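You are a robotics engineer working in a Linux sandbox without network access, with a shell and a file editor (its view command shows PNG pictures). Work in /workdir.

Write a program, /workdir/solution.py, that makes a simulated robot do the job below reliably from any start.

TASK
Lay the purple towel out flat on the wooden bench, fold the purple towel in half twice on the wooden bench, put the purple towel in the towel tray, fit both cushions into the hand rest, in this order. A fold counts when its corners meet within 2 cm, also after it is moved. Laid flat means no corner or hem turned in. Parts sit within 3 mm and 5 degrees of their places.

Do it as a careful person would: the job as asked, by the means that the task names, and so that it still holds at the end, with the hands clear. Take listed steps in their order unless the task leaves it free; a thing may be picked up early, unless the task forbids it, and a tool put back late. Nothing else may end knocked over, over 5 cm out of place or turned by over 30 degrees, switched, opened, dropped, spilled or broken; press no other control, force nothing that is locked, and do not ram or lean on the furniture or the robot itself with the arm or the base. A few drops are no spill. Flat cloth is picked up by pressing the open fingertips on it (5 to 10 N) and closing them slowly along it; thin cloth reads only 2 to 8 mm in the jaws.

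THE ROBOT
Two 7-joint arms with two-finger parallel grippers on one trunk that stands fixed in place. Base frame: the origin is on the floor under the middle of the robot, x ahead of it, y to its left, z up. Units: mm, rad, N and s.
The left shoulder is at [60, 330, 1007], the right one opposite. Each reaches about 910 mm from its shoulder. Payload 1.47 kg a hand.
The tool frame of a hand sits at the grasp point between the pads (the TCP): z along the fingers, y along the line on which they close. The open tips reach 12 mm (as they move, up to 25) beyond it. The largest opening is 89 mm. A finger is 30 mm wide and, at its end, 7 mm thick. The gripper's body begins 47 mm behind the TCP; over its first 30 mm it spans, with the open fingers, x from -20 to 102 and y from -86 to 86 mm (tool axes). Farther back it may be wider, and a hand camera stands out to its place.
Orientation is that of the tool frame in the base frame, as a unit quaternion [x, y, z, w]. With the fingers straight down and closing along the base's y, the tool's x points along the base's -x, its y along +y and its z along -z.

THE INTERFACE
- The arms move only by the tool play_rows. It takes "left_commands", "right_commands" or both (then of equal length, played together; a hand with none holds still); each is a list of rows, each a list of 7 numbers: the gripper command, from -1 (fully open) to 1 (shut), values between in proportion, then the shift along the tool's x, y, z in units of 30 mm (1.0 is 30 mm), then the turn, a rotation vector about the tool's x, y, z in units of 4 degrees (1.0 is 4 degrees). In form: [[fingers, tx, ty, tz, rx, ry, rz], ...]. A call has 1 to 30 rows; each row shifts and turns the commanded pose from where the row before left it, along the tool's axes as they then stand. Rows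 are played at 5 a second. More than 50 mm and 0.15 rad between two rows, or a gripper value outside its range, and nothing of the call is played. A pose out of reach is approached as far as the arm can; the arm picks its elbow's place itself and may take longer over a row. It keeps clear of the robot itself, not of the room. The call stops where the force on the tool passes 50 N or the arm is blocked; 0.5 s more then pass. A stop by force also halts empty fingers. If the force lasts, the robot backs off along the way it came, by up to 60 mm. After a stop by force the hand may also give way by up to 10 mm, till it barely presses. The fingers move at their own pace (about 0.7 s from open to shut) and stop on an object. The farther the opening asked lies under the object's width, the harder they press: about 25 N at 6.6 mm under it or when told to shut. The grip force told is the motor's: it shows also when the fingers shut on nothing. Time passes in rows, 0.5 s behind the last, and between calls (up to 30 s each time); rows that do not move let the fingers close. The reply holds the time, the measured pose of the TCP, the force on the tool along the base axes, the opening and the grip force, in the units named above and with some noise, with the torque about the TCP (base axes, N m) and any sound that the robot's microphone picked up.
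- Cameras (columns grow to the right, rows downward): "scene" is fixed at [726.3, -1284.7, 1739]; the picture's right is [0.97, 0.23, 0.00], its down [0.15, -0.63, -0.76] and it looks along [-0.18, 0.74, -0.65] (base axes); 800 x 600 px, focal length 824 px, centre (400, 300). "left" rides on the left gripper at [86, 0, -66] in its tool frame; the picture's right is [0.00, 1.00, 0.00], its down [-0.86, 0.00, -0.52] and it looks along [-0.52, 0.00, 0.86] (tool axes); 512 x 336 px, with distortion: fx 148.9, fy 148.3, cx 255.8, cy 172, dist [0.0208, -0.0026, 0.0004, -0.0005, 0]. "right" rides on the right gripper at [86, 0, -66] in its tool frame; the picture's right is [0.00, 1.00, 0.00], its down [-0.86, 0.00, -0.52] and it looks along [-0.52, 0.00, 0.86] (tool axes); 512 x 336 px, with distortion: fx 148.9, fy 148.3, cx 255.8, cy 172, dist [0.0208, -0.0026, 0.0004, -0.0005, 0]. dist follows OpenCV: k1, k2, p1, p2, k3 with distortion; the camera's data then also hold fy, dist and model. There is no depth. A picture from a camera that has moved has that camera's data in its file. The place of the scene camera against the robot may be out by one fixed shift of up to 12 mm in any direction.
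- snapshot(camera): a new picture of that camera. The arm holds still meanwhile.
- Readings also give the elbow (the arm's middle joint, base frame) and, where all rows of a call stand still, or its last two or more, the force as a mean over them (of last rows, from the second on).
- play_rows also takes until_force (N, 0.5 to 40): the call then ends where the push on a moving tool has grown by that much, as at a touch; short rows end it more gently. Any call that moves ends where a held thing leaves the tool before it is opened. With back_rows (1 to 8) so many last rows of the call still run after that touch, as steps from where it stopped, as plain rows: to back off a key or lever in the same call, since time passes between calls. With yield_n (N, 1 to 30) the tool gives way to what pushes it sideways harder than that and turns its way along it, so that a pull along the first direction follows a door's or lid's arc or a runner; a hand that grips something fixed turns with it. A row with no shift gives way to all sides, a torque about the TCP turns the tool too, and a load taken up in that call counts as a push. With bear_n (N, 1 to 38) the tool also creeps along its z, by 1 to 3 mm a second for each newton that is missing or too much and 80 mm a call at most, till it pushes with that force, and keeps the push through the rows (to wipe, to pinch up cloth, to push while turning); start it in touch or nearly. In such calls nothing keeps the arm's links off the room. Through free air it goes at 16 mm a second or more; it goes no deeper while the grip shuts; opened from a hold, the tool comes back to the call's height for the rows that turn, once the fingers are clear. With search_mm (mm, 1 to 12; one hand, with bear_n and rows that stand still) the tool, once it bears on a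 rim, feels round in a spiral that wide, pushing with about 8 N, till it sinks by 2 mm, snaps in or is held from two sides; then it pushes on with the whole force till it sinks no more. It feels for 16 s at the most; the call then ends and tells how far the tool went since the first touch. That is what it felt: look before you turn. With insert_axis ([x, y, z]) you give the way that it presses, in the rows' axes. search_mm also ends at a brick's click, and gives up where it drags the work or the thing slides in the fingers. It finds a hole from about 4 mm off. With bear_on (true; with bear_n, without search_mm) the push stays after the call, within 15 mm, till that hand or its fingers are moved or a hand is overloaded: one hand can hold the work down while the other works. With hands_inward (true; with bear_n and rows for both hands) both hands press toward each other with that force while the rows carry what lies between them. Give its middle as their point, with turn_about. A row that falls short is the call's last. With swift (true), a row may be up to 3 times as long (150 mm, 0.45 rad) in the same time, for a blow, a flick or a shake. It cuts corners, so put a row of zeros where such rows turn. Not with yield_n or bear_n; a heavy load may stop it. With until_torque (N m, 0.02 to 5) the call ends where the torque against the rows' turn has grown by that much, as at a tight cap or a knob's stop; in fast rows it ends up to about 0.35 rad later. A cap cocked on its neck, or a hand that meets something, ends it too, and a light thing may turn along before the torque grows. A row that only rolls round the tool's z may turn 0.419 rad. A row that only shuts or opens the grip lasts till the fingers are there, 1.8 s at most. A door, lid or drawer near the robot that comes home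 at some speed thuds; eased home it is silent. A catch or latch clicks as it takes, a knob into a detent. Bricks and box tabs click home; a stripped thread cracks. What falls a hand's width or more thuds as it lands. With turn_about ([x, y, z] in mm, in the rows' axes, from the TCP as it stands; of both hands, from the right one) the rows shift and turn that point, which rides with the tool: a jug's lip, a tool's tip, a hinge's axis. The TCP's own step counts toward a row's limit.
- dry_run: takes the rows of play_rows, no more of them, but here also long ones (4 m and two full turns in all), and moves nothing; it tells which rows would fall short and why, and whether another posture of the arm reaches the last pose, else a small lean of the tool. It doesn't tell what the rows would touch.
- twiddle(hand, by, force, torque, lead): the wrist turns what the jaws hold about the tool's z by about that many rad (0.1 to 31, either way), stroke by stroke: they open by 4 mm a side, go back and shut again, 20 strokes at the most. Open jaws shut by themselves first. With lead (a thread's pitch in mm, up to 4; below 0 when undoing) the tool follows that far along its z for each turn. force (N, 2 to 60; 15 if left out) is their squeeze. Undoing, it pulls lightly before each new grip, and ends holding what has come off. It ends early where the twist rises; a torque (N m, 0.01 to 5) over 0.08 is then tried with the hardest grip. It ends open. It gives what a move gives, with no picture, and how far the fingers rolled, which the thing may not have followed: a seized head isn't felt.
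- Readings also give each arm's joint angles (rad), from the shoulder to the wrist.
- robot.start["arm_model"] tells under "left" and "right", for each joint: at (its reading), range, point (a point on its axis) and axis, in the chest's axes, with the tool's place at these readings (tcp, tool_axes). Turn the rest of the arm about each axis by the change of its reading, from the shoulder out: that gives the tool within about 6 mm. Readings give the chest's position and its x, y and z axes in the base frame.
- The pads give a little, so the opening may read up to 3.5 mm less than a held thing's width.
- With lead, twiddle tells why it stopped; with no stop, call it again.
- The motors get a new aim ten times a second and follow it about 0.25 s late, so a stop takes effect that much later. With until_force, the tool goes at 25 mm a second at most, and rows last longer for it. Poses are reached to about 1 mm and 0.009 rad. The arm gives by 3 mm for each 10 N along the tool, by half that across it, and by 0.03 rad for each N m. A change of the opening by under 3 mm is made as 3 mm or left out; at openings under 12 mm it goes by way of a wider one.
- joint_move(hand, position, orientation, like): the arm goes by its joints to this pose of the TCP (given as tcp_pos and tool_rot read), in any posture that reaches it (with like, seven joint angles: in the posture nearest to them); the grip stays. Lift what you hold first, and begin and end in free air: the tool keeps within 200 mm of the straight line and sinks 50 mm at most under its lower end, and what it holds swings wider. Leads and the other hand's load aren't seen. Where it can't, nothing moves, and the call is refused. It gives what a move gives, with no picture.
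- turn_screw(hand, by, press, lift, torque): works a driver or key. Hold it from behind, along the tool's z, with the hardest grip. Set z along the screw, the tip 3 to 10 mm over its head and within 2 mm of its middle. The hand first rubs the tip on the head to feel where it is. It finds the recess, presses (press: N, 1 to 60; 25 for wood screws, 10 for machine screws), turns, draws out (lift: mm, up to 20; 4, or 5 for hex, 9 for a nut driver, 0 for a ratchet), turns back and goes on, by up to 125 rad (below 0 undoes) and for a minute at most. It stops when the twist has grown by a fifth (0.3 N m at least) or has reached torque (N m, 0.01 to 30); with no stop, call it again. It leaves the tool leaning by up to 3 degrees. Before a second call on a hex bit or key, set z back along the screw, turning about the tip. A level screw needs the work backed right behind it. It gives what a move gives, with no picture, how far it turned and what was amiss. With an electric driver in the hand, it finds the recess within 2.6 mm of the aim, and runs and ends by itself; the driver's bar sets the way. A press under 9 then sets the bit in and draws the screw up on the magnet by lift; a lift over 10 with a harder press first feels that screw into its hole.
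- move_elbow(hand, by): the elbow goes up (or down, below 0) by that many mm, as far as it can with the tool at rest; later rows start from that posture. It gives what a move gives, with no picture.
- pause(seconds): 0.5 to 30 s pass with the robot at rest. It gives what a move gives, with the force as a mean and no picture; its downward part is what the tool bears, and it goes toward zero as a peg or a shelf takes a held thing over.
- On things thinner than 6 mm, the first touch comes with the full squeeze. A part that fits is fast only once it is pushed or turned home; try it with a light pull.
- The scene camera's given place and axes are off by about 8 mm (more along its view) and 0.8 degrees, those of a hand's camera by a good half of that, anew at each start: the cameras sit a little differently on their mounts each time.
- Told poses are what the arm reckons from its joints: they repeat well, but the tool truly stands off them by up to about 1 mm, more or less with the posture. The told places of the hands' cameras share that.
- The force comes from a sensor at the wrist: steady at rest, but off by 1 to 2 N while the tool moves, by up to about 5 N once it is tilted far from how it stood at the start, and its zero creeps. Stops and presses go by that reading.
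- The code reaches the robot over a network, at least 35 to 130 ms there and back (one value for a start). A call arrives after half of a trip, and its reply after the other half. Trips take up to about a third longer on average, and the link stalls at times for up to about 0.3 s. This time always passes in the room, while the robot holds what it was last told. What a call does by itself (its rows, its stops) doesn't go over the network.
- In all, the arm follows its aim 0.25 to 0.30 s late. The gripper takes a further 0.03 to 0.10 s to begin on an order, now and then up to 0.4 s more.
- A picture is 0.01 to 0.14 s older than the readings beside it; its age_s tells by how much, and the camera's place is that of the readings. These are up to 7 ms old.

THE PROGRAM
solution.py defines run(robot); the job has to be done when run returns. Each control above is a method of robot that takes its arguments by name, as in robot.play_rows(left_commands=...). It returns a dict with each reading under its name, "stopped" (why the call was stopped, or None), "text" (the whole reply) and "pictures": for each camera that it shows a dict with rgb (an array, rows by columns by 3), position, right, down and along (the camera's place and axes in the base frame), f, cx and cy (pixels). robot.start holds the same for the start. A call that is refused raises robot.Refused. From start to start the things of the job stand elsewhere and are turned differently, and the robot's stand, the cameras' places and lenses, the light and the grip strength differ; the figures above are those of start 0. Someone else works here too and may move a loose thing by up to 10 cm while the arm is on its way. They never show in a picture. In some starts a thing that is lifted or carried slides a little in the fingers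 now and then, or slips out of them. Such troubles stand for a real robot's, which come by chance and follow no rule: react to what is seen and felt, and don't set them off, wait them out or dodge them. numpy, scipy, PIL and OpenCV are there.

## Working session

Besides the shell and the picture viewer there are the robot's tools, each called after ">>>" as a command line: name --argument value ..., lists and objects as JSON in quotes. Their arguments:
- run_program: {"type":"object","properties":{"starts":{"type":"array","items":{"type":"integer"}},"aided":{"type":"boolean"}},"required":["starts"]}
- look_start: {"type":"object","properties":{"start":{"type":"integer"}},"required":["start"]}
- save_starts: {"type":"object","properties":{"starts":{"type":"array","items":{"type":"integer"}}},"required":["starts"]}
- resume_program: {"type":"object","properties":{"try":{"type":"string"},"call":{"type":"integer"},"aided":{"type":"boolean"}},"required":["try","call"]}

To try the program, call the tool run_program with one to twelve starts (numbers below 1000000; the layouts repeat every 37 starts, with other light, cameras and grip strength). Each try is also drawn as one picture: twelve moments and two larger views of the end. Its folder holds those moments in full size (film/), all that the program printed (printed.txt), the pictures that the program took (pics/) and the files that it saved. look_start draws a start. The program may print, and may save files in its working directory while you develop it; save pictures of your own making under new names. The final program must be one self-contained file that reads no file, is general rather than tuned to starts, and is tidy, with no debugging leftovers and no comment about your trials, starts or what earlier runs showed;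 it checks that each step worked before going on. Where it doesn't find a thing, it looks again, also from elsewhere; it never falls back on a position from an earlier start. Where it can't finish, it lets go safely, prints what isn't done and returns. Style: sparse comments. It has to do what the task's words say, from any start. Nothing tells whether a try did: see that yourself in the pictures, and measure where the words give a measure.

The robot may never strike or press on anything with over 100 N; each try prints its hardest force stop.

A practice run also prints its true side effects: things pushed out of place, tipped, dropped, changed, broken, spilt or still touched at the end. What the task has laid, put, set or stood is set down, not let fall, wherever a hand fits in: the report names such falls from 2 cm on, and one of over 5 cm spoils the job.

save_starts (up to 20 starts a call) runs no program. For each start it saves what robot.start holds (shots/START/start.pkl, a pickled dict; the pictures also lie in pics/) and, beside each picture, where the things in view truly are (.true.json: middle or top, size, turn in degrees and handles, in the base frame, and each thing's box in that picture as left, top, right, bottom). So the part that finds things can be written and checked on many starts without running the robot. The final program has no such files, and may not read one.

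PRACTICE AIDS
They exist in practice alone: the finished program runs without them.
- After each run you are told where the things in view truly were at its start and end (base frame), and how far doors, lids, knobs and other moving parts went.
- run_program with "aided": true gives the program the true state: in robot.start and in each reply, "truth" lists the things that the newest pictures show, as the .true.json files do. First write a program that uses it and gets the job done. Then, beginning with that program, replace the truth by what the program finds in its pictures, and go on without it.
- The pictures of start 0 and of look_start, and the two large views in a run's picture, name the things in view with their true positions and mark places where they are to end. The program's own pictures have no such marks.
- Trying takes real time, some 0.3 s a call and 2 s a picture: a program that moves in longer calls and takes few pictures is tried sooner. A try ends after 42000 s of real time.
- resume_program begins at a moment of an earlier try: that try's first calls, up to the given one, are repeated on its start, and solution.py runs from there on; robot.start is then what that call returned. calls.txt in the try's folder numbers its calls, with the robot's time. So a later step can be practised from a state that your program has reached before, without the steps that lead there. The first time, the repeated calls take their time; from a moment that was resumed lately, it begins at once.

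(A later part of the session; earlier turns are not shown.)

```bash
cd /workdir; cat src/d_arms.py src/f_cell.py
```

```text
def pose(point, turn, lean=(0, 0)):
    """TCP, bearing of the camera side, and the fingers' lean from straight down (degrees toward x and y)."""
    return np.r_[point, turn, lean].astype(float)


def frame(at):
    lean = Rotation.from_rotvec([at[5], -at[4], 0], degrees=True)
    return (lean * Rotation.from_euler("xz", [180, at[3]], degrees=True)).as_matrix()


def shifted(at, by):
    return at + np.r_[by, np.zeros(6 - len(by))]


def tip_length(opening):
    return float(np.interp(opening, [0, 20, 40, 60, 89], [24.4, 25, 24, 20.9, 12.1]))


def heading(hand, point):
    return bearing(np.asarray(point)[:2] - SHOULDER[hand][:2])


def wrist_turn(hand, point, turn, period=180, near=None):
    """The equivalent turn that is nearest to the middle of the wrist's range."""
    near = heading(hand, point) if near is None else near
    return near + wrap(turn - near, period)


def wrist_turns(grips):
    """Half turns to add to each hand's (point, turn) stations, to spare the wrists and keep the cameras apart."""
    def strain(extra):
        ways = [[(np.asarray(p), t + e) for p, t in way] for way, e in zip(grips.values(), extra)]
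        rolls = [[abs(t - heading(hand, p)) for p, t in way] for hand, way in zip(grips, ways)]
        cost = sum(max(roll) + 10 * max(max(roll) - 125, 0) + 100 * max(roll[0] - 160, 0) for roll in rolls)
        for (p, t), (q, u) in zip(*ways) if len(ways) == 2 else ():
            cost += 3 * max(150 - norm(p + 90 * ray(t) - q - 90 * ray(u)), 0)
        return cost
    return dict(zip(grips, min(product(range(-540, 541, 180), repeat=len(grips)), key=strain)))


def wrist(hand, at):
    """The wrist's place, seen from the shoulder."""
    return at[:3] - 247 * frame(at)[:, 2] - SHOULDER[hand]


def slack(hand, at):
    """How much of the arm's length is left at this pose."""
    axis, reach = frame(at)[:, 2], wrist(hand, at)
    along = reach @ axis
    return 630 - np.hypot(along, norm(reach - along * axis) - 76)


def elbow_room(left, right):
    """How far apart the arms stay, seen from above, with the hands at these spots."""
    lines = [np.linspace(SHOULDER[hand][:2], spot, 40) for hand, spot in zip(HANDS, (left, right))]
    return norm(lines[0][:, None] - lines[1]).min()


class Arms:
    def __init__(self, robot):
        self.robot = robot
        self.state = robot.start
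        self.model = robot.start["arm_model"]
        self.jaws = {hand: OPEN for hand in HANDS}

    def read(self, hand, name):
        return np.array(self.state[f"{hand}_{name}"], float)

    def at(self, hand):
        point = self.read(hand, "tcp_pos")
        axes = Rotation.from_quat(self.read(hand, "tool_rot")).as_matrix()
        lean = unit(axes[:2, 2]) * np.degrees(np.arccos(np.clip(-axes[2, 2], -1, 1)))
        upright = Rotation.from_rotvec([-lean[1], lean[0], 0], degrees=True).as_matrix() @ axes
        roll = np.degrees(self.read(hand, "joint angles")[6]) * (1 if hand == "left" else -1)
        return pose(point, wrist_turn(hand, point, bearing(upright[:, 0]), 360, heading(hand, point) + roll), lean)

    def swivel(self, hand):
        """Degrees by which the elbow has swung out of the arm's upright plane."""
        axis = unit(wrist(hand, self.at(hand)))
        side = unit(np.cross(axis, [0, 0, 1]))
        elbow = self.read(hand, "elbow") - SHOULDER[hand]
        return abs(bearing([elbow @ np.cross(side, axis), elbow @ side]))

    def posture(self, hand, at):
        """Joint angles for a pose with the elbow on top."""
        model = {key: np.array(value) for key, value in self.model[hand].items()}

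        def misfit(angles):
            point, axes = model["tcp"], model["tool_axes"].T
            turns = Rotation.from_rotvec(model["axis"] * (angles - model["at"])[:, None]).as_matrix()
            for turn, pivot in zip(turns[::-1], model["point"][::-1]):
                point, axes = turn @ (point - pivot) + pivot, turn @ axes
            return np.r_[point + (0, 0, SHOULDER[hand][2]) - at[:3], 300 * (axes - frame(at)).ravel(), 50 * angles[2]]

        side, way = 1 if hand == "left" else -1, heading(hand, at)
        return least_squares(misfit, np.radians([-side * way, 15, 0, 100, 0, 70, side * (at[3] - way)])).x

    def raise_elbow(self, hand):
        """Brings the arm back into its upright plane; for free air only."""
        if self.swivel(hand) > 12 or abs(self.read(hand, "joint angles")[2]) > 0.35:
            note("raise", hand, round(self.swivel(hand)))  # dev
            try:
                self.state = self.robot.joint_move(
                    hand=hand, position=self.read(hand, "tcp_pos").tolist(),
                    orientation=self.read(hand, "tool_rot").tolist(), like=self.posture(hand, self.at(hand)).tolist())
            except self.robot.Refused:
                self.state = self.robot.move_elbow(hand=hand, by=250)
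                note("refused", hand)  # dev

    def play(self, rows, **options):
        self.state = self.robot.play_rows(**{f"{hand}_commands": rows[hand] for hand in rows}, **options)
        return not self.state["stopped"]

    def row(self, hand, start=None, end=None):
        step = np.zeros(6)
        if start is not None:
            axes = frame(start)
            step[:3] = axes.T @ (end[:3] - start[:3]) / 30
            step[3:] = Rotation.from_matrix(axes.T @ frame(end)).as_rotvec(degrees=True) / 4
        return [float(np.clip(1 - 2 * self.jaws[hand] / OPEN, -1, 1))] + step.tolist()

    def move(self, ways, step=45, **options):
        """Takes the hands together through their poses; False if something stopped them."""
        ways = {hand: np.vstack([self.at(hand), way]) for hand, way in ways.items()}
        legs = np.abs(np.diff(list(ways.values()), axis=1))
        cost = np.maximum(norm(legs[..., :3]) / step, (legs[..., 3] + norm(legs[..., 4:])) / 7.5).max(0)
        clock = np.r_[0, np.cumsum(np.maximum(np.ceil(cost), 1))]
        ticks = np.arange(clock[-1] + 1)
        ways = {hand: np.stack([np.interp(ticks, clock, c) for c in way.T], -1) for hand, way in ways.items()}
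        first = 0
        while first < len(ticks) - 1:
            low = [hand for hand in ways if self.swivel(hand) > 30]
            for hand in low:
                note("swivel", hand, self.swivel(hand), self.at(hand))  # dev
                self.state = self.robot.move_elbow(hand=hand, by=250)
            count = 5 if any(self.swivel(hand) > 30 for hand in low) else 30
            parts = {hand: way[first:first + count + 1] for hand, way in ways.items()}
            if not self.play({h: [self.row(h, a, b) for a, b in zip(p, p[1:])] for h, p in parts.items()}, **options):
                return False
            first += count
        return True

    def trace(self, hand, stations, openings):
        """One row for each pose, with its own opening."""
        rows = []
        for start, end, self.jaws[hand] in zip([self.at(hand), *stations], stations, openings):
            rows.append(self.row(hand, start, end))
        return self.play({hand: rows})

    def shift(self, hands, by, step=45, **options):
        return self.move({hand: shifted(self.at(hand), by) for hand in hands}, step, **options)

    def grip(self, hands, *openings, **options):
        rows = {hand: [] for hand in hands}
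        for opening in openings:
            for hand in hands:
                self.jaws[hand] = opening
                rows[hand].append(self.row(hand))
        return self.play(rows, **options)

    def sweep(self, still, start, end, **options):
        """Opens or shuts the jaws step by step, while the finger on the given side stays where it is."""
        stages = np.linspace(max(start, 4), max(end, 4), 5)
        rows = {}
        for hand, side in still.items():
            at = self.at(hand)
            axis = frame(at)[:, 1]
            step = shifted(at, axis * np.sign(axis[:2] @ side) * (stages[0] - stages[1]) / 2)
            rows[hand] = []
            for k, opening in enumerate([start, *stages[1:-1], end]):
                self.jaws[hand] = opening
                rows[hand].append(self.row(hand, at, step) if k < 4 else self.row(hand))
        return self.play(rows, **options)

    def width(self, hand):
        return float(self.read(hand, "gripper_width"))


OVERVIEWS = [(690, -430), (500, -480), (760, -250), (680, -640), (520, -220)]


class Unfinished(Exception):
    pass


class Cell(Arms):
    """The arms with their cameras, over the bench."""

    def __init__(self, robot):
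        super().__init__(robot)
        self.mount = {hand: calibrate(robot.start["pictures"][hand]) for hand in HANDS}
        self.top = 750.0
        self.place = np.array([565.0, 50.0])

    def picture(self, hand):
        return View(self.robot.snapshot(camera=hand)["pictures"][hand], self.mount[hand])

    def over(self, xy, height, turn, lean=(0, 0)):
        """Pose with the shut fingertips at this height over the bench."""
        at = pose(raised(xy, self.top + height), turn, lean)
        return shifted(at, -frame(at)[:, 2] * tip_length(0))

    def stretched(self, hand, xy, height, turn, lean=(0, 0)):
        """Like over, but leaning away from the shoulder as far as it takes to get there."""
        way = heading(hand, xy)
        turn = np.clip(turn, way - 160, way + 160)
        poses = [self.over(xy, height + 0.3 * more, turn, lean + ray(way) * more) for more in range(0, 50, 3)]
        return next((at for at in poses if slack(hand, at) > 12), poses[-1])

    def viewpoint(self, hand, xy, height):
        """Pose from which the camera takes in the bench round a spot, with the arm neither folded nor stretched."""
        def tilted(tilt):
            at = pose(np.zeros(3), 0, (tilt, 0))
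            ahead = height * np.tan(np.radians(max(12 - tilt, 0)))
            return shifted(at, raised(xy + (ahead, 0), self.top + height) - frame(at) @ LENS)

        def strain(at):
            return abs(at[4] - 12) + max(400 - norm(wrist(hand, at)[:2]), 0) + max(10 - slack(hand, at), 0)

        at = min(map(tilted, range(-12, 34, 3)), key=strain)
        while slack(hand, at) < 5:
            at = shifted(at, np.outer([-10, 0, 1.5], ray(heading(hand, at))).ravel())
        return at

    def parked(self, hand):
        return pose([450, 290, self.top + 420], 0, (0, 20)) if hand == "left" else pose([450, -450, self.top + 380], 0)

    def travel(self, goals, clear=130):
        """Goes to the goals by a way above all that stands on the bench; a hand with no goal parks."""
        goals = {hand: goals.get(hand, self.parked(hand)) for hand in HANDS}
        rise, across_to = {}, {}
        for hand, goal in goals.items():
            rise[hand], across_to[hand] = self.at(hand), goal.copy()
            for at in (rise[hand], across_to[hand]):
                at[2] = max(at[2], self.top + clear)
        if max(rise[hand][2] - self.at(hand)[2] for hand in HANDS) > 10:
            self.move(rise)
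        for hand in HANDS:
            self.raise_elbow(hand)
        if not self.move(across_to):
            return False
        for hand in HANDS:
            self.raise_elbow(hand)
        down = {hand: goal for hand, goal in goals.items() if goal[2] < across_to[hand][2]}
        return not down or self.move(down)

    def look(self, hand, xy, height):
        self.jaws = {hand: OPEN for hand in HANDS}
        self.travel({hand: self.viewpoint(hand, np.asarray(xy, float), height)})
        return self.picture(hand)

    def locate(self, finder, name, height, hint=None):
        """Looks for a thing, from elsewhere if need be, until it is seen lying right under the camera."""
        spots = list(OVERVIEWS)
        for _ in range(len(spots) + 6):
            if hint is None and not spots:
                break
            view = self.look("right", spots.pop(0), 360) if hint is None else self.look("right", hint, height)
            box = finder(view, self.top)
            if box is not None and hint is not None and norm(box.middle - hint) < 12:
                return box, view
            hint = None if box is None else box.middle
        raise Unfinished(f"the {name} is not in sight")

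    def survey(self):
        """Feels the bench's height at a bare spot, and chooses the place for the towel clear of the other things."""
        view = self.look("right", (560, -200), 370)
        plan = Plan(view, (330, -600), (800, 300), self.top + 15, 3.0)
        room = ndimage.distance_transform_edt(np.pad(closed(plan.wood, 2), 1))[1:-1, 1:-1] * plan.cell
        merit = 5 * np.minimum(room, 80) - norm(plan.xy - (510, -130))
        spot = plan.xy[np.unravel_index(merit.argmax(), merit.shape)]
        self.jaws["right"] = 0
        self.travel({"right": self.over(spot, 70, 0)})
        if self.move({"right": self.over(spot, -75, 0)}, 5, until_force=5):
            raise Unfinished("the bench was not felt")
        self.grip(["right"], *[0] * 5, bear_n=5)
        self.top = self.at("right")[2] - tip_length(0)
        note("survey", spot, round(self.top, 2))  # dev
        note("touch")  # dev
        things = opened(plan.grey | plan.pink | plan.gold, 2) & ~grown(opened(plan.purple, 1), 10) & (plan.xy[..., 1] < 0)
        edge = max([plan.xy[blob][:, 1].max() for blob in blobs(things, 100)], default=-200)
        self.place[1] = np.clip(edge + 270, 0, 110)
        note("place", self.place, edge)  # dev
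```

```bash
cd /workdir; cat src/a_vision.py src/b_plan.py src/c_things.py
```

```text
"""Flatten a towel, fold it twice, put it in its tray, then seat two cushions in a hand rest."""
from itertools import product

import cv2
import numpy as np
from scipy import ndimage
from scipy.optimize import least_squares
from scipy.spatial.transform import Rotation

HANDS = ("left", "right")
SHOULDER = {"left": np.array([60.0, 330, 1007]), "right": np.array([60.0, -330, 1007])}
SIDE = {"left": 1, "right": -1}
OPEN = 89.0
LONG, SHORT = 400.0, 280.0
TRAY, REST, CUSHION = np.array([[270.0, 220, 22], [188, 65, 58], [81, 53, 33]])
POCKET, POCKET_STEP, PAD_LEVEL = np.array([85.5, 56.5]), 46.0, 25.0
LENS = np.array([86.4, 0.0, -67.0])
LENS_AXES = np.array([[0, 1, 0], [-0.8558, 0, -0.5173], [-0.5173, 0, 0.8558]]).T
# Outline of one open finger in the tool frame: two ends, outward side, number of probes.
FINGER_EDGES = [
    ((15.07, -46.5, 11.5), (15.07, -50.0, 11.5), (0, 0, 1), 3),
    ((11.0, -44.53, 11.63), (-11.0, -44.53, 11.63), (0, 1, 0), 8),
    ((-14.21, -44.48, 8.0), (-14.21, -44.48, -20.0), (0, 1, 0), 8),
    ((16.03, -51.33, 10.0), (16.03, -51.33, -1.0), (0, -1, 0), 6),
    ((8.27, -58.14, -6.0), (8.27, -58.14, -17.0), (0, -1, 0), 6),
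    ((8.53, -63.31, -32.98), (8.62, -71.05, -40.89), (0, -1, 1), 8),
]
OUTLINE_BIAS = np.array([0, -0.2, 2.2, 0.6, -0.1, 0])


def unit(v):
    v = np.asarray(v, float)
    return v / np.maximum(np.linalg.norm(v, axis=-1, keepdims=True), 1e-9)


def norm(v):
    return np.linalg.norm(v, axis=-1)


def ray(degrees):
    a = np.radians(degrees)
    return np.stack([np.cos(a), np.sin(a)], -1)


def bearing(v):
    v = np.asarray(v, float)
    return np.degrees(np.arctan2(v[..., 1], v[..., 0]))


def wrap(degrees, period=360):
    return (degrees + period / 2) % period - period / 2


def across(v):
    v = np.asarray(v, float)
    return np.stack([-v[..., 1], v[..., 0]], -1)


def turned(v, degrees):
    return v[..., :1] * ray(degrees) + v[..., 1:] * ray(np.add(degrees, 90))


def raised(xy, z):
    xy = np.asarray(xy, float)[..., :2]
    return np.concatenate([xy, np.broadcast_to(z, xy.shape[:-1])[..., None]], -1)


def disc(radius):
    return cv2.getStructuringElement(cv2.MORPH_ELLIPSE, (2 * radius + 1,) * 2)


def sample(image, uv):
    at = [uv[..., 1], uv[..., 0]]
    if image.ndim == 2:
        return ndimage.map_coordinates(image, at, order=1, mode="nearest")
    return np.stack([sample(image[..., k], uv) for k in range(image.shape[2])], -1)


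class View:
    """A picture with its camera; mount is the hand camera's offset (mm, centiradians)."""

    def __init__(self, picture, mount=None):
        self.rgb = picture["rgb"].astype(np.float32)
        self.focal = np.array([picture["f"], picture.get("fy", picture["f"])])
        self.centre = np.array([picture["cx"], picture["cy"]])
        self.dist = np.array(picture.get("dist", np.zeros(5)), float)
        self.axes = np.array([picture[k] for k in ("right", "down", "along")], float).T
        self.place = np.array(picture["position"], float)
        if mount is not None:
            self.place = self.place + self.axes @ mount[:3]
            self.axes = self.axes @ Rotation.from_rotvec(mount[3:] / 100).as_matrix()

    def project(self, points):
        q = (points - self.place) @ self.axes
        depth = np.maximum(q[..., 2], 1e-3)
        u, v = np.clip(q[..., 0] / depth, -2.5, 2.5), np.clip(q[..., 1] / depth, -2.5, 2.5)
        k1, k2, p1, p2, k3 = self.dist
        r = u * u + v * v
        gain = 1 + r * (k1 + r * (k2 + r * k3))
        bent = [u * gain + 2 * p1 * u * v + p2 * (r + 2 * u * u), v * gain + p1 * (r + 2 * v * v) + 2 * p2 * u * v]
        return np.stack(bent, -1) * self.focal + self.centre

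    def to_plane(self, uv, z):
        q = ((np.asarray(uv, float) - self.centre) / self.focal).reshape(-1, 1, 2)
        q = cv2.undistortPoints(q, np.eye(3), self.dist).reshape(np.shape(uv))
        d = raised(q, 1.0) @ self.axes.T
        return (self.place + d * ((z - self.place[2]) / np.minimum(d[..., 2:], -1e-3)))[..., :2]

    def inside(self, uv, margin=1):
        h, w = self.rgb.shape[:2]
        return (uv >= margin).all(-1) & (uv[..., 0] < w - 1 - margin) & (uv[..., 1] < h - 1 - margin)


def finger_probes():
    rows = []
    for a, b, out, count in FINGER_EDGES:
        for mirror in ((1, 1, 1), (1, -1, 1)):
            for p in np.linspace(a, b, count):
                rows.append(np.array([p, unit(np.subtract(b, a)), out]) * mirror)
    return np.moveaxis(np.array(rows), 1, 0)


def edge_normals(view, points, along, out):
    uv = view.project(points)
    n = unit(across(view.project(points + 0.1 * along) - uv))
    return uv, n * np.sign((n * (view.project(points + 0.1 * out) - uv)).sum(-1))[..., None]


def strongest_rise(image, uv, n, span):
    """Place and size of the steepest rise of image along each normal."""
    steps = np.arange(-span - 1, span + 1.01, 0.25)
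    profile = sample(image, uv[:, None] + steps[:, None] * n[:, None])
    rise = profile[:, 8:] - profile[:, :-8]
    best = rise.argmax(1)
    j, i = np.clip(best, 2, rise.shape[1] - 3), np.arange(len(uv))
    a, b, c = rise[i, j - 2], rise[i, j], rise[i, j + 2]
    shift = steps[j + 4] + 0.5 * np.clip(0.5 * (a - c) / np.minimum(a - 2 * b + c, -1e-6), -1, 1)
    return uv + shift[:, None] * n, np.where(best == j, b, 0)


def calibrate(picture):
    """Mount offset of a hand camera from the outline of its open fingers."""
    own = dict(picture, position=LENS, right=LENS_AXES[:, 0], down=LENS_AXES[:, 1], along=LENS_AXES[:, 2])
    points, along, out = finger_probes()
    view = View(own)
    light = np.clip((cv2.GaussianBlur(view.rgb.max(2), (0, 0), 1.0) - 55) / 40, 0, 1)
    grey = cv2.GaussianBlur(view.rgb.mean(2), (0, 0), 0.7)
    _, n = edge_normals(view, points, along, out)
    side = np.arange(-10, 10.1, 1.25)
    shifts = np.stack(np.meshgrid(side, side, np.arange(-18, 18.1, 2)), -1).reshape(-1, 3)
    uv = view.project(points - (shifts @ LENS_AXES.T)[:, None])
    score = (sample(light, uv + 2.5 * n) - sample(light, uv - 2.5 * n)).mean(1)
    mount = np.r_[shifts[score.argmax()], 0, 0, 0]
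    for span in (4, 3, 2):
        uv, n = edge_normals(View(own, mount), points, along, out)
        found, rise = strongest_rise(grey, uv, n, span)
        good = (rise > 15) & view.inside(uv, 3)

        def misfit(m):
            off = ((View(own, m).project(points) - found) * n).sum(1)
            return np.r_[off[good] / 0.25, m[:3] / 5, m[3:] / 0.5]

        mount = least_squares(misfit, mount, loss="soft_l1").x
    return mount - OUTLINE_BIAS


class Plan:
    """A view flattened onto a level plane. Rows run along x, columns along y."""

    def __init__(self, view, low, high, z, cell=1.0):
        self.low, self.cell, self.z = np.array(low, float), cell, z
        axes = [np.arange(a, b, cell) for a, b in zip(low, high)]
        self.xy = np.stack(np.meshgrid(*axes, indexing="ij"), -1)
        uv = view.project(raised(self.xy, z)).astype(np.float32)
        self.seen = view.inside(uv)
        self.rgb = cv2.remap(cv2.GaussianBlur(view.rgb, (0, 0), 0.6), uv, None, cv2.INTER_LINEAR)
        log = np.log(self.rgb + 8)
        self.light = log[..., 1]
        tint = log[..., [2, 0]] - log[..., 1:2] - wood_tint(view)
        self.blue, self.red = tint[..., 0], tint[..., 1]
        lit = self.seen & (self.rgb.max(2) > 45)
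        self.wood = lit & (np.abs(self.blue) < 0.11) & (np.abs(self.red) < 0.08)
        self.purple = lit & (self.blue > 0.42) & (self.red < 0.06) & (self.red > -0.16)
        self.pink = lit & (self.blue > 0.22) & (self.red > 0.09)
        self.grey = lit & (np.abs(self.blue - 0.29) < 0.12) & (self.red < -0.09)
        self.gold = lit & (self.blue < -0.11)
        self.glint = lit & (self.rgb[..., 1] > 225) & (self.rgb[..., 2] < 215)

    def at(self, layer, xy):
        return sample(layer.astype(np.float32), ((np.asarray(xy) - self.low) / self.cell)[..., ::-1])

    def outline(self, mask):
        """Anticlockwise outline of the largest blob, a point a millimetre."""
        found, _ = cv2.findContours(mask.astype(np.uint8), cv2.RETR_EXTERNAL, cv2.CHAIN_APPROX_NONE)
        line = max(found, key=cv2.contourArea)[:, 0, ::-1] * self.cell + self.low
        line = ndimage.gaussian_filter1d(line, 1.2, axis=0, mode="wrap")
        if cv2.contourArea(line.astype(np.float32), True) < 0:
            line = line[::-1]
        line = np.vstack([line, line[:1]])
        arc = np.r_[0, np.cumsum(norm(np.diff(line, axis=0)))]
        return np.stack([np.interp(np.arange(0, arc[-1], 1.0), arc, c) for c in line.T], -1)


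def wood_tint(view):
    log = np.log(cv2.blur(view.rgb, (3, 3))[::3, ::3].reshape(-1, 3) + 8)
    tint = log[:, [2, 0]] - log[:, 1:2]
    mode = np.array([-0.34, 0.2])
    for radius in (0.18, 0.1, 0.06, 0.05):
        near = tint[(norm(tint - mode) < radius) & (log[:, 1] > 4)]
        if len(near) > 50:
            mode = np.median(near, 0)
    return mode


def blobs(mask, least):
    """Masks of the connected parts with at least so many cells, largest first."""
    count, labels, stats, _ = cv2.connectedComponentsWithStats(mask.astype(np.uint8))
    order = sorted(range(1, count), key=lambda k: -stats[k, cv2.CC_STAT_AREA])
    return [labels == k for k in order if stats[k, cv2.CC_STAT_AREA] >= least]


def opened(mask, radius):
    return cv2.morphologyEx(mask.astype(np.uint8), cv2.MORPH_OPEN, disc(radius)) > 0


def closed(mask, radius):
    return cv2.morphologyEx(mask.astype(np.uint8), cv2.MORPH_CLOSE, disc(radius)) > 0


def grown(mask, radius):
    return cv2.dilate(mask.astype(np.uint8), disc(radius)) > 0


def fit_line(points):
    """Middle, direction (first to last point) and scatter of points along a line."""
    middle = points.mean(0)
    _, spread, axes = np.linalg.svd(points - middle, full_matrices=False)
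    return middle, axes[0] * np.sign(axes[0] @ (points[-1] - points[0]) + 1e-9), spread[1] / len(points) ** 0.5


def crossing(p, d, q, e):
    return p + d * ((q - p) @ across(e)) / (d @ across(e))


class Box:
    """A thing with a rectangular outline; turn is the bearing of its long side, fit how plain that outline was."""

    def __init__(self, middle, turn, size, height, fit=0.0):
        self.middle, self.turn, self.size, self.height, self.fit = np.array(middle), turn, np.array(size), height, fit

    def own(self, xy):
        return turned(xy - self.middle, -self.turn)

    def gap(self, xy):
        return norm(np.maximum(np.abs(self.own(xy)) - self.size / 2, 0))

    def settled(self, plan, rectangles):
        """The box shifted to where each (layer, middle, half size) is higher inside its sides than outside."""
        outs = np.repeat(ray(np.arange(4) * 90), 15, 0)
        square = outs + across(outs) * np.tile(np.linspace(-0.75, 0.75, 15), 4)[:, None]
        best, grid = np.r_[self.middle, self.turn], np.array(list(product(range(-4, 5), repeat=3)))
        for step in (2.0, 0.7, 0.25):
            trials, score = best + grid * step * (1, 1, 0.7), 0
            for layer, middle, half in rectangles:
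                inner, outer = (plan.at(layer, trials[:, None, :2] + turned(middle + square * half + outs * off, trials[:, 2:]))
                                for off in (-1.2, 1.2))
                score += np.nan_to_num(np.tanh(inner - outer)).mean(1) / len(rectangles)
            best = trials[np.argmax(score - 1e-4 * norm(grid))]
        return Box(best[:2], best[2], self.size, self.height, score.max())


def boxes_in(plan, mask, height, least):
    """The smallest rectangles round the blobs of a mask, largest first."""
    found = []
    for blob in blobs(mask, least / plan.cell ** 2):
        middle, size, turn = cv2.minAreaRect(plan.xy[blob].astype(np.float32))
        found.append(Box(middle, turn + 90 * (size[1] > size[0]), sorted(size, reverse=True), height))
    return found


def close_plan(view, box, top):
    reach = norm(box.size) / 2 + 20
    return Plan(view, box.middle - reach, box.middle + reach, top + box.height, 0.7)


def tray_in(view, top):
    plan = Plan(view, (150, -900), (1000, 100), top + TRAY[2], 2.0)
    for box in boxes_in(plan, closed(opened(plan.grey, 1), 2), TRAY[2], 15000):
        if (np.abs(box.size - TRAY[:2]) < 22).all():
            plan = close_plan(view, box, top)
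            box = Box(box.middle, box.turn, TRAY[:2], TRAY[2])
            return box.settled(plan, [(ndimage.gaussian_filter(plan.grey * 2.5, 3), 0, box.size / 2)])


def rest_in(view, top):
    """The hand rest, from the edges of its frame and pockets that no cushion hides."""
    plan = Plan(view, (350, -900), (1050, 100), top + REST[2], 3.0)
    looks = ((plan.gold | plan.glint) + 0.6 * plan.pink - plan.wood).astype(np.float32)
    offsets = np.moveaxis(np.mgrid[-34:35, -34:35], 0, -1) * plan.cell
    shapes = [Box((0, 0), turn, REST[:2], REST[2]).gap(offsets) == 0 for turn in range(0, 180, 4)]
    match = np.array([cv2.filter2D(looks, -1, shape / shape.sum()) for shape in shapes])
    best = np.unravel_index(match.argmax(), match.shape)
    box = Box(plan.xy[best[1:]], 4.0 * best[0], REST[:2], REST[2])
    if match.max() < 0.45 or plan.gold[box.gap(plan.xy) < 5].sum() < 40:
        return None
    plan = close_plan(view, box, top)
    light = np.where(grown(opened(plan.pink | (plan.rgb.max(2) < 60), 3), 3), np.nan, plan.light)
    pockets = [(-4 * light, (side * POCKET_STEP, 0), POCKET / 2) for side in (-1, 1)]
    return box.settled(plan, [(3 * light - 5 * plan.blue, 0, box.size / 2)] + pockets)


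def cushion_at(view, top, guess):
    """The cushion near a guess, from the outline of its pad, which looks wider from aside."""
    box = Box(guess.middle, guess.turn, CUSHION[:2], guess.height)
    plan = close_plan(view, box, top)
    slants = (np.outer([1, -1], box.own(view.place[:2])) - box.size / 2) / (view.place[2] - plan.z)
    ahead, behind = box.size / 2 + np.interp(slants, [-1.1, -0.4, 0, 0.8], [3.4, 0.2, 0.6, 8.6])
    return box.settled(plan, [(ndimage.gaussian_filter(plan.pink * 2.0, 2), (ahead - behind) / 2, (ahead + behind) / 2)])


def cushions_in(view, top, base):
    plan = Plan(view, (250, -900), (1050, 100), top + base + PAD_LEVEL, 1.5)
    return boxes_in(plan, opened(plan.pink, 3), base + PAD_LEVEL, 1000)
```

```bash
cd /workdir; cat src/c_towel.py dev/hooks.py dev/e10.py dev/build.py dev/sm.py dev/cc.py; cat /tmp/ed.py
```

```text
class Tip:
    """A point of the towel's outline that sticks out; grade tells how much it looks like a flat corner."""

    def __init__(self, line, index):
        self.index = index
        self.point = line[index]
        arms = [line[(index + sign * np.arange(6, 40)) % len(line)] for sign in (-1, 1)]
        fits = [fit_line(arm) for arm in arms]
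        self.hems = np.array([fit[1] for fit in fits])
        self.angle = np.degrees(np.arccos(np.clip(self.hems[0] @ self.hems[1], -1, 1)))
        self.out = across(unit(self.hems[0] - self.hems[1]))
        blunt = 20.0
        if 25 < self.angle < 150:
            apex = crossing(*fits[0][:2], *fits[1][:2])
            blunt = norm(line - apex).min()
            if blunt < 6:
                self.point = apex
        self.runs = [straight_run(line, index, sign) for sign in (-1, 1)]
        flaw = ((self.angle - 90) / 13) ** 2 + (max(blunt - 2.5, 0) / 2.5) ** 2
        flaw += sum((max(fit[2] - 0.35, 0) / 0.6) ** 2 for fit in fits)
        self.grade = np.exp(-flaw / 2) * (0.4 + 0.6 * min(min(self.runs) / 90, 1))
        self.long, self.sure, self.slant, self.white = 0, 0.0, 45, False

    def read_stripes(self, spots, slopes, rim, band):
        """The long hem crosses the stripes, and how far off the first one lies tells a corner from the end of a fold."""
        near = slopes[norm(spots - self.point) < 135]
        votes = ((near @ self.hems.T) ** 2).sum(0)
        self.long = int(votes.argmax())
        self.sure = abs(votes[0] - votes[1]) / (votes.sum() + 4) * min(self.grade / 0.4, 1)
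        sign = 2 * self.long - 1
        along, short = ((self.index + way * np.arange(140)) % len(rim) for way in (sign, -sign))
        first = 20 + np.argmax(np.r_[band[along[20:]], True])
        self.white = rim[short[10:70]].mean() > 0.85
        if self.white:
            self.grade *= max(np.exp(-((first - 99) / 11) ** 2), 0.6 if first > 60 else 0.2)
        elif band[short[20:min(self.runs[1 - self.long], 100)]].any():
            self.grade *= 0.15
        else:
            self.grade *= max(np.exp(-((first - 90) / 8) ** 2), 0.45 if self.runs[self.long] < min(first, 95) else 0.15)

    def side(self, length):
        """Which of the two hems has this length."""
        return self.long if length == LONG else 1 - self.long

    def points_at(self, other, length, within):
        off = wrap(bearing(other.point - self.point) - bearing(self.hems[self.side(length)]))
        return np.exp(-(off / within) ** 2)

    def hem_end(self, line, most):
        """The farthest place at which the long hem lies single."""
        sign, run = 2 * self.long - 1, self.runs[self.long]
        kink = Tip(line, (self.index + sign * run) % len(line))
        bend = 180 - kink.angle if kink.hems.sum(0) @ kink.out < 0 else 0
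        clear = run - 35 if bend < 50 else max(run - 35 - 45 / np.tan(np.radians(max(180 - 2 * bend, 5))), 2 * run - 425)
        end = Tip(line, (self.index + sign * int(min(clear, most))) % len(line))
        end.out, end.slant, end.grade = unit(end.out + 0.3 * self.hems[self.long]), 17, 0.4
        return end


def straight_run(line, index, sign):
    """How far the outline goes on from a point without a kink."""
    ahead = line[(index + sign * np.arange(4, min(len(line), 470))) % len(line)]
    heading = np.unwrap(bearing(ahead[14:] - ahead[:-14]), period=360)
    kinks = np.flatnonzero((np.abs(heading[14:] - heading[:-14]) > 19) | (np.abs(heading[14:] - heading[0]) > 40))
    return 4 + (kinks[0] + 21 if len(kinks) else len(ahead))


class Towel:
    """The towel as one picture shows it from above."""

    def __init__(self, plan, mask, pale):
        self.plan, self.mask, self.pale = plan, mask, pale
        self.line = plan.outline(mask)
        self.middle = plan.xy[mask].mean(0)
        self.area = mask.sum() * plan.cell ** 2
        turn = wrap(bearing(np.roll(self.line, -13, 0) - self.line) - bearing(self.line - np.roll(self.line, 13, 0)))
        peaks = np.flatnonzero((turn == ndimage.maximum_filter1d(turn, 31, mode="wrap")) & (turn > 30))
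        self.tips = [Tip(self.line, k) for k in peaks]
        slopes = np.stack(np.gradient(ndimage.gaussian_filter(pale.astype(float), 2)), -1)[mask]
        inward = across(unit(np.roll(self.line, -5, 0) - np.roll(self.line, 5, 0)))
        rim, band = (plan.at(pale, self.line + depth * inward) > 0.5 for depth in (6, 14))
        for tip in self.tips:
            tip.read_stripes(plan.xy[mask], slopes, rim, band)

    def quad(self):
        """Near left, near right, far right and far left corner, and how far the outline strays from that figure."""
        line = self.line
        ends = [np.argmax(line @ ray(way)) for way in (135, -135, -45, 45)]
        sides = [line[(a + np.arange((b - a) % len(line))) % len(line)] for a, b in zip(ends, np.roll(ends, -1))]
        if min(len(side) for side in sides) < 70:
            return line[ends], np.inf
        corners = np.array([crossing(*fit_line(sides[k - 1][-90:-8])[:2], *fit_line(sides[k][8:90])[:2]) for k in range(4)])
        bows = [np.abs((side - a) @ across(unit(b - a))).max() for side, a, b in zip(sides, corners, np.roll(corners, -1, 0))]
        return corners, max(0.6 * max(bows), max(norm(line - corner).min() for corner in corners))

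    def shaped(self, size, within, flaw, fill):
        """The corners, if the outline is a rectangle of that size (across and along the robot's view)."""
        corners, stray = self.quad()
        sides = norm(corners - np.roll(corners, -1, 0))
        note("sides", sides, round(stray, 1), round(self.area / np.prod(size), 2))  # dev
        fits = (np.abs(sides - np.tile(size, 2)) < np.tile(within, 2)).all()
        return corners if fits and stray < flaw and self.area > fill * np.prod(size) else None


def cloth_masks(plan):
    """Where the plan shows the towel, and where its stripes."""
    core = opened(plan.purple, 2)
    level = np.median(plan.light[core]) if core.any() else 0
    pale = plan.seen & (plan.blue > 0.15) & (plan.red < -0.05) & (plan.blue < 0.42) & (plan.light > level - 0.15)
    dyed = plan.seen & (plan.blue > 0.25) & (plan.red < 0.09) & (plan.light > level - 1.1)
    mask = closed(opened((pale & grown(core, 26)) | (dyed & grown(core, 6)), 1), 2)
    return mask, opened(pale & mask & (plan.red < -0.1), 2)


def towel_in(view, z, low=(150, -800), high=(1000, 750)):
    rough = Plan(view, low, high, z, 4.0)
    parts = blobs(closed(opened(rough.purple, 1), 5), 300)
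    if not parts:
        return None
    spots = rough.xy[parts[0]]
    plan = Plan(view, spots.min(0) - 50, spots.max(0) + 50, z)
    mask, pale = cloth_masks(plan)
    mask = ndimage.binary_fill_holes(blobs(mask, 1)[0])
    return Towel(plan, mask, pale & mask)


def corner_in(view, z, guess, outs):
    """The towel's corner near a guess, from the reach of its two hems; the guess if they are not plain to see."""
    plan = Plan(view, guess - 60, guess + 60, z)
    offsets = (plan.xy[cloth_masks(plan)[0]] - guess) @ np.transpose(outs)
    reach = []
    for out, along in (offsets.T, offsets.T[::-1]):
        band = out[(along > -34) & (along < -14) & (out < 30)]
        if len(band) < 300:
            return guess
        reach.append(np.sort(band)[-60] + 2.5)
    return guess + np.linalg.solve(outs, reach) if np.abs(reach).max() < 22 else guess
import pickle, time, builtins, traceback
LOG = open('log.txt', 'a', buffering=1)
np.set_printoptions(precision=1, suppress=True, linewidth=220, legacy='1.25')
DEV = {'cell': None, 'n': 0, 'calls': 0, 't0': time.time()}
def log(*a): builtins.print(*a, file=LOG)
def thing(name):
    return [o for o in DEV.get('truth') or [] if o['name'] == name]
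def tw():
    t = thing('purple towel')
    return 'T %s open %.2f top %d' % (np.array(t[0]['own_corners']).astype(int).tolist(), t[0]['lies_open'], t[0]['top_z']) if t else ''
def note(tag, *a):
    c = DEV['cell']
    if a:
        log('*', tag, *a); return
    log('[%d] %s t=%.1f wall=%d' % (DEV['calls'], tag, c.state.get('time_s', 0), time.time() - DEV['t0']),
        *['%s %s sw%d F%s w%.1f g%.0f' % (h[0], c.at(h), c.swivel(h), c.read(h, 'contact_force'), c.width(h), c.read(h, 'gripper_force')) for h in HANDS if c.at(h)[2] < 950 or c.jaws[h] < 20])
    if P.get('things'): log('      ', things())
    elif tw(): log('      ', tw())
def things():
    R = thing('hand rest')
    if R: DEV['rest'] = R[0]
    R = DEV.get('rest')
    if not R: return 'Q'
    c = np.array(R['centre'][:2])
    return 'Q rest %s %s t%s ' % (R['centre'], R['yaw'], R['tilt']) + ' '.join('c%s %s t%s rel%s' % (o['centre'], o['yaw'], o['tilt'], turned(np.array(o['centre'][:2]) - c, -R['yaw'])) for o in thing('cushion'))
def keep_pic(name):
    DEV['k'] = DEV.get('k', 0) + 1
    keep('p%02d_%s' % (DEV['k'], name), (DEV['pic'], DEV.get('truth'), DEV['mount']))
def keep(name, obj):
    pickle.dump(obj, open(name + '.pkl', 'wb'))
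def note_towel(t):
    DEV['n'] += 1
    keep('v%02d' % DEV['n'], (DEV['pic'], DEV.get('truth'), DEV['mount']))
    log('[%d] look v%02d area %.2f' % (DEV['calls'], DEV['n'], t.area / 112000), [(tp.point.astype(int).tolist(), round(float(tp.grade), 2)) for tp in t.tips])
    if tw(): log('      ', tw())
class Spy:
    def __init__(s, robot):
        s._r = robot; s.start = robot.start; s.Refused = robot.Refused
        DEV['truth'] = robot.start.get('truth')
    def __getattr__(s, name):
        f = getattr(s._r, name)
        def call(**k):
            r = f(**k); DEV['calls'] += 1
            if r.get('truth'): DEV['truth'] = r['truth']
            if name == 'snapshot':
                DEV['pic'] = r['pictures'][k['camera']]
                DEV['mount'] = DEV['cell'].mount.get(k['camera']) if DEV['cell'] else None
            else:
                extra = [l[:200] for l in r['text'].split('\n') if l and not l.startswith(('time_s', 'left_', 'right_', 'chest', 'left joints', 'right joints', 'hardest press', 'stops so far'))]
                extra = [e if 'as much as was asked' not in e else 'touch' for e in extra]
                extra = [e for e in extra if name != 'move_elbow' or 'out of reach' not in e]
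                if extra: log('   TXT[%d]' % DEV['calls'], extra)
            return r
        return call
_init = Cell.__init__
def _cell_init(self, robot):
    DEV['cell'] = self
    resumed = robot.start.get('time_s', 1) != 0
    if resumed:
        first = pickle.load(open('/workdir/shots/%d/start.pkl' % START, 'rb'))
        robot.start['pictures'] = first['pictures']; robot.start['arm_model'] = first['arm_model']
        if not robot.start.get('truth'): robot.start['truth'] = robot.snapshot(camera='scene').get('truth')
    _init(self, Spy(robot))
    if resumed:
        self.jaws = {h: (self.width(h) if self.width(h) > 12 else 0) for h in HANDS}
        self.jaws = {h: (OPEN if w > 86 else w) for h, w in self.jaws.items()}
    log('mount', self.mount)
    keep('mount', self.mount)
Cell.__init__ = _cell_init
def shot(cam, name):
    r = DEV['cell'].robot.snapshot(camera=cam)
    keep(name, (r['pictures'][cam], DEV.get('truth'), DEV['cell'].mount.get(cam)))

def corners(): return np.array(thing('purple towel')[0]['own_corners'])
import os
START=int(os.getcwd().split('start')[-1].split('_')[0])
P={}

def crn(tag=''):
    shot('scene', 'tmp'); C = corners().astype(float); D = norm(C[:, None, :2] - C[:, :2])
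    log('R', tag, 'spread %.0f rel %s z %s' % (D.max(), (C - C[C[:, 2].argmin()])[:, :2].astype(int).tolist(), (C[:, 2] - 740).astype(int).tolist()), 'at', C.mean(0)[:2])
def snap(cam, name):
    from PIL import Image
    r = DEV['cell'].robot.snapshot(camera=cam); DEV['s'] = DEV.get('s', 0) + 1
    Image.fromarray(r['pictures'][cam]['rgb']).save('s%02d_%s.png' % (DEV['s'], name))
FLAT = [dict(), dict(last=13), dict(bite=45), dict(bite=45, last=13)]
CARRY = [dict(depth=66, inner=8, aside=0, end=[1, 2]), dict(depth=60, inner=8, aside=0, end=[0, 3]),
         dict(depth=66, inner=12, aside=25, end=[1, 2]), dict(depth=54, inner=6, aside=25, end=[1, 2]),
         dict(depth=72, inner=5, aside=0, end=[1, 2]), dict(depth=66, inner=12, aside=0, end=[0, 3])]
_carry = Folder.carry
def trial(self, corners, tray):
    n = DEV['trial'] = DEV.get('trial', -1) + 1
    P.update(CARRY[(ORDER.index(START) + n) % len(CARRY)]); log('V', {k: P[k] for k in CARRY[0]})
    if n < 2:
        tray = Box((490, self.cell.place[1] - 70), -90 if P['end'] == [1, 2] else 89.9, TRAY[:2], 0)
    _carry(self, corners, tray)
Folder.carry = trial
_look = Cloth.look
def timed(self, *a):
    if self.cell.state['time_s'] > LIMIT: _look(self, *a); raise Unfinished('time')
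    return _look(self, *a)
Cloth.look = timed
def run(robot):
    P.update(FLAT[ORDER.index(START) % len(FLAT)])
    cell = Cell(robot); log('place', P)
    try:
        cell.survey()
        cloth = Folder(cell)
        done = cloth.stow(); log('STOWED', done)
        if done:
            tray = cell.locate(tray_in, 'tray', 260)[0]; keep_pic('tray'); crn('final')
    except Unfinished as e:
        log('STOWED', e)
    except Exception:
        log(traceback.format_exc())
    note('end')
ORDER = [4, 30, 9, 16, 33, 12, 20, 25, 1, 7, 18, 22]; LIMIT = 260
import sys,glob,re
# usage: build.py [devfile ...]   (none: final)
src=''.join(open(f).read() for f in sorted(glob.glob('/workdir/src/[a-z]_*.py')))
if len(sys.argv)>1:
    src+='\n\n'+open('/workdir/dev/hooks.py').read()
    for f in sys.argv[1:]:
        if f!='-': src+='\n\n'+open(f).read()
else:
    src=''.join(l for l in src.splitlines(True) if not l.rstrip().endswith('# dev'))
compile(src,'solution.py','exec')
open('/workdir/solution.py','w').write(src)
print(len(src.splitlines()),'lines')
# compact summary of logs: sm.py run [all]
import sys,re,glob,numpy as np
for d in sorted(glob.glob('/workdir/runs/%s_start*'%sys.argv[1]),key=lambda s:int(re.findall(r'start(\d+)',s)[0])):
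    if len(sys.argv)>2 and d.split('start')[1] not in sys.argv[2:]: continue
    print('==',d[14:]); out=''; L=open(d+'/log.txt').read().split('\n')
    for i,l in enumerate(L):
        T=L[i+1] if i+1<len(L) and L[i+1].startswith('       T') else ''
        if ' look v' in l:
            print(out) if out else 0
            out=re.search(r'\[\d+\] look (v\d+) area ([\d.]+)',l).group(0).replace('look ','').replace('area ','')
            if T:
                C=np.array(eval(re.search(r'\[\[.*\]\]',T).group(0))); D=np.linalg.norm(C[:,None,:2]-C[:,:2],axis=-1); op=float(re.search(r'open ([\d.]+)',T).group(1))
                if D.max()<60: out+=' spread %.0f rel %s z%s'%(D.max(),(C-C[C[:,2].argmin()])[:,:2].tolist(),(C[:,2]-740).tolist())
                elif np.sort(D.ravel())[7]<40: out+=' pairs %s %s'%((C[0]-C[3]).tolist(),(C[1]-C[2]).tolist())
                elif op>0.9: out+=' open %.2f z%s'%(op,(C[:,2]-740).tolist())
        elif l.startswith('* sides') and 'inf' not in l and float(l.split()[-2])<16: out+=' '+re.sub(r'\.\d| +(?= )','',l[8:l.index(']')+1])+l[l.index(']')+1:]
        elif l.startswith('* drag'): out+=' drag'+l[7].upper()+('' if l.endswith('True') else '^')
        elif l.startswith('* spread'): out+=' spread'+('S' if ' 280.0 ' in l else '')+('F' if l.endswith('True') else '')
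        elif ' shut t=' in l or ' hang t=' in l or ' above t=' in l: out+=' '+l.split()[1][:2]+'('+','.join('%s/%s'%m for m in re.findall(r'w([\d.]+) g(\d+)',l) if float(m[0])<80)+')'
        elif 'TXT' in l and "['touch']" not in l: out+=' !'+l.strip()[3:110]
        elif l.startswith(('* swivel','* refused')): out+=' '+l[2:18]
        elif l.startswith(('STOWED','Traceback','  File','place','<run','R ','V ')) or 'Error' in l: out+='\n'+l[:200]+'\n'
        elif ' end t=' in l: out+=' '+' '.join(l.split()[:4])
    print(out)
# corner traces through the first carry: cc.py run start...
import sys,re,numpy as np
for s in sys.argv[2:]:
    L=open('/workdir/runs/%s_start%s/log.txt'%(sys.argv[1],s)).read().split('\n'); on=False; order=None; n=0
    for i,l in enumerate(L):
        if l.startswith('V '):
            n+=1; on=n==1
            if on: print('==',s,l)
        if on and i+1<len(L) and L[i+1].startswith('       T'):
            C=np.array(eval(re.search(r'\[\[.*\]\]',L[i+1]).group(0)))
            if order is None: order=np.argsort(C[:,2]); order=[order[0],3-order[0],None,None]; o2=[k for k in np.argsort(C[:,2]) if k not in order[:2]]; order[2:]=o2
            m=re.search(r' r \[([^\]]*)\] sw\d+ F\[([^\]]*)\] (w[\d.]+)',l)
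            p=np.array(m.group(1).split(),float) if m else np.r_[C[order[0],:2],740]
            print('%-9s'%l.split()[1],' '.join('%4d%4d%4d |'%tuple(c) for c in C[order]-p[:3]), p[:3].astype(int), ' '.join(m.group(2).split())+' '+m.group(3) if m else '')
def sub(f,a,b,n=1):
    s=open(f).read(); assert s.count(a)>=1,(f,a); open(f,'w').write(s.replace(a,b) if n==0 else s.replace(a,b,n))
def between(f,a,b,new):
    s=open(f).read(); i=s.index(a); j=s.index(b,i) if b else len(s); open(f,'w').write(s[:i]+new+s[j:])
g='src/g_cloth.py'; h='src/h_fold.py'; ct='src/c_towel.py'; ce='src/f_cell.py'; ar='src/d_arms.py'; cu='src/i_cushions.py'
```

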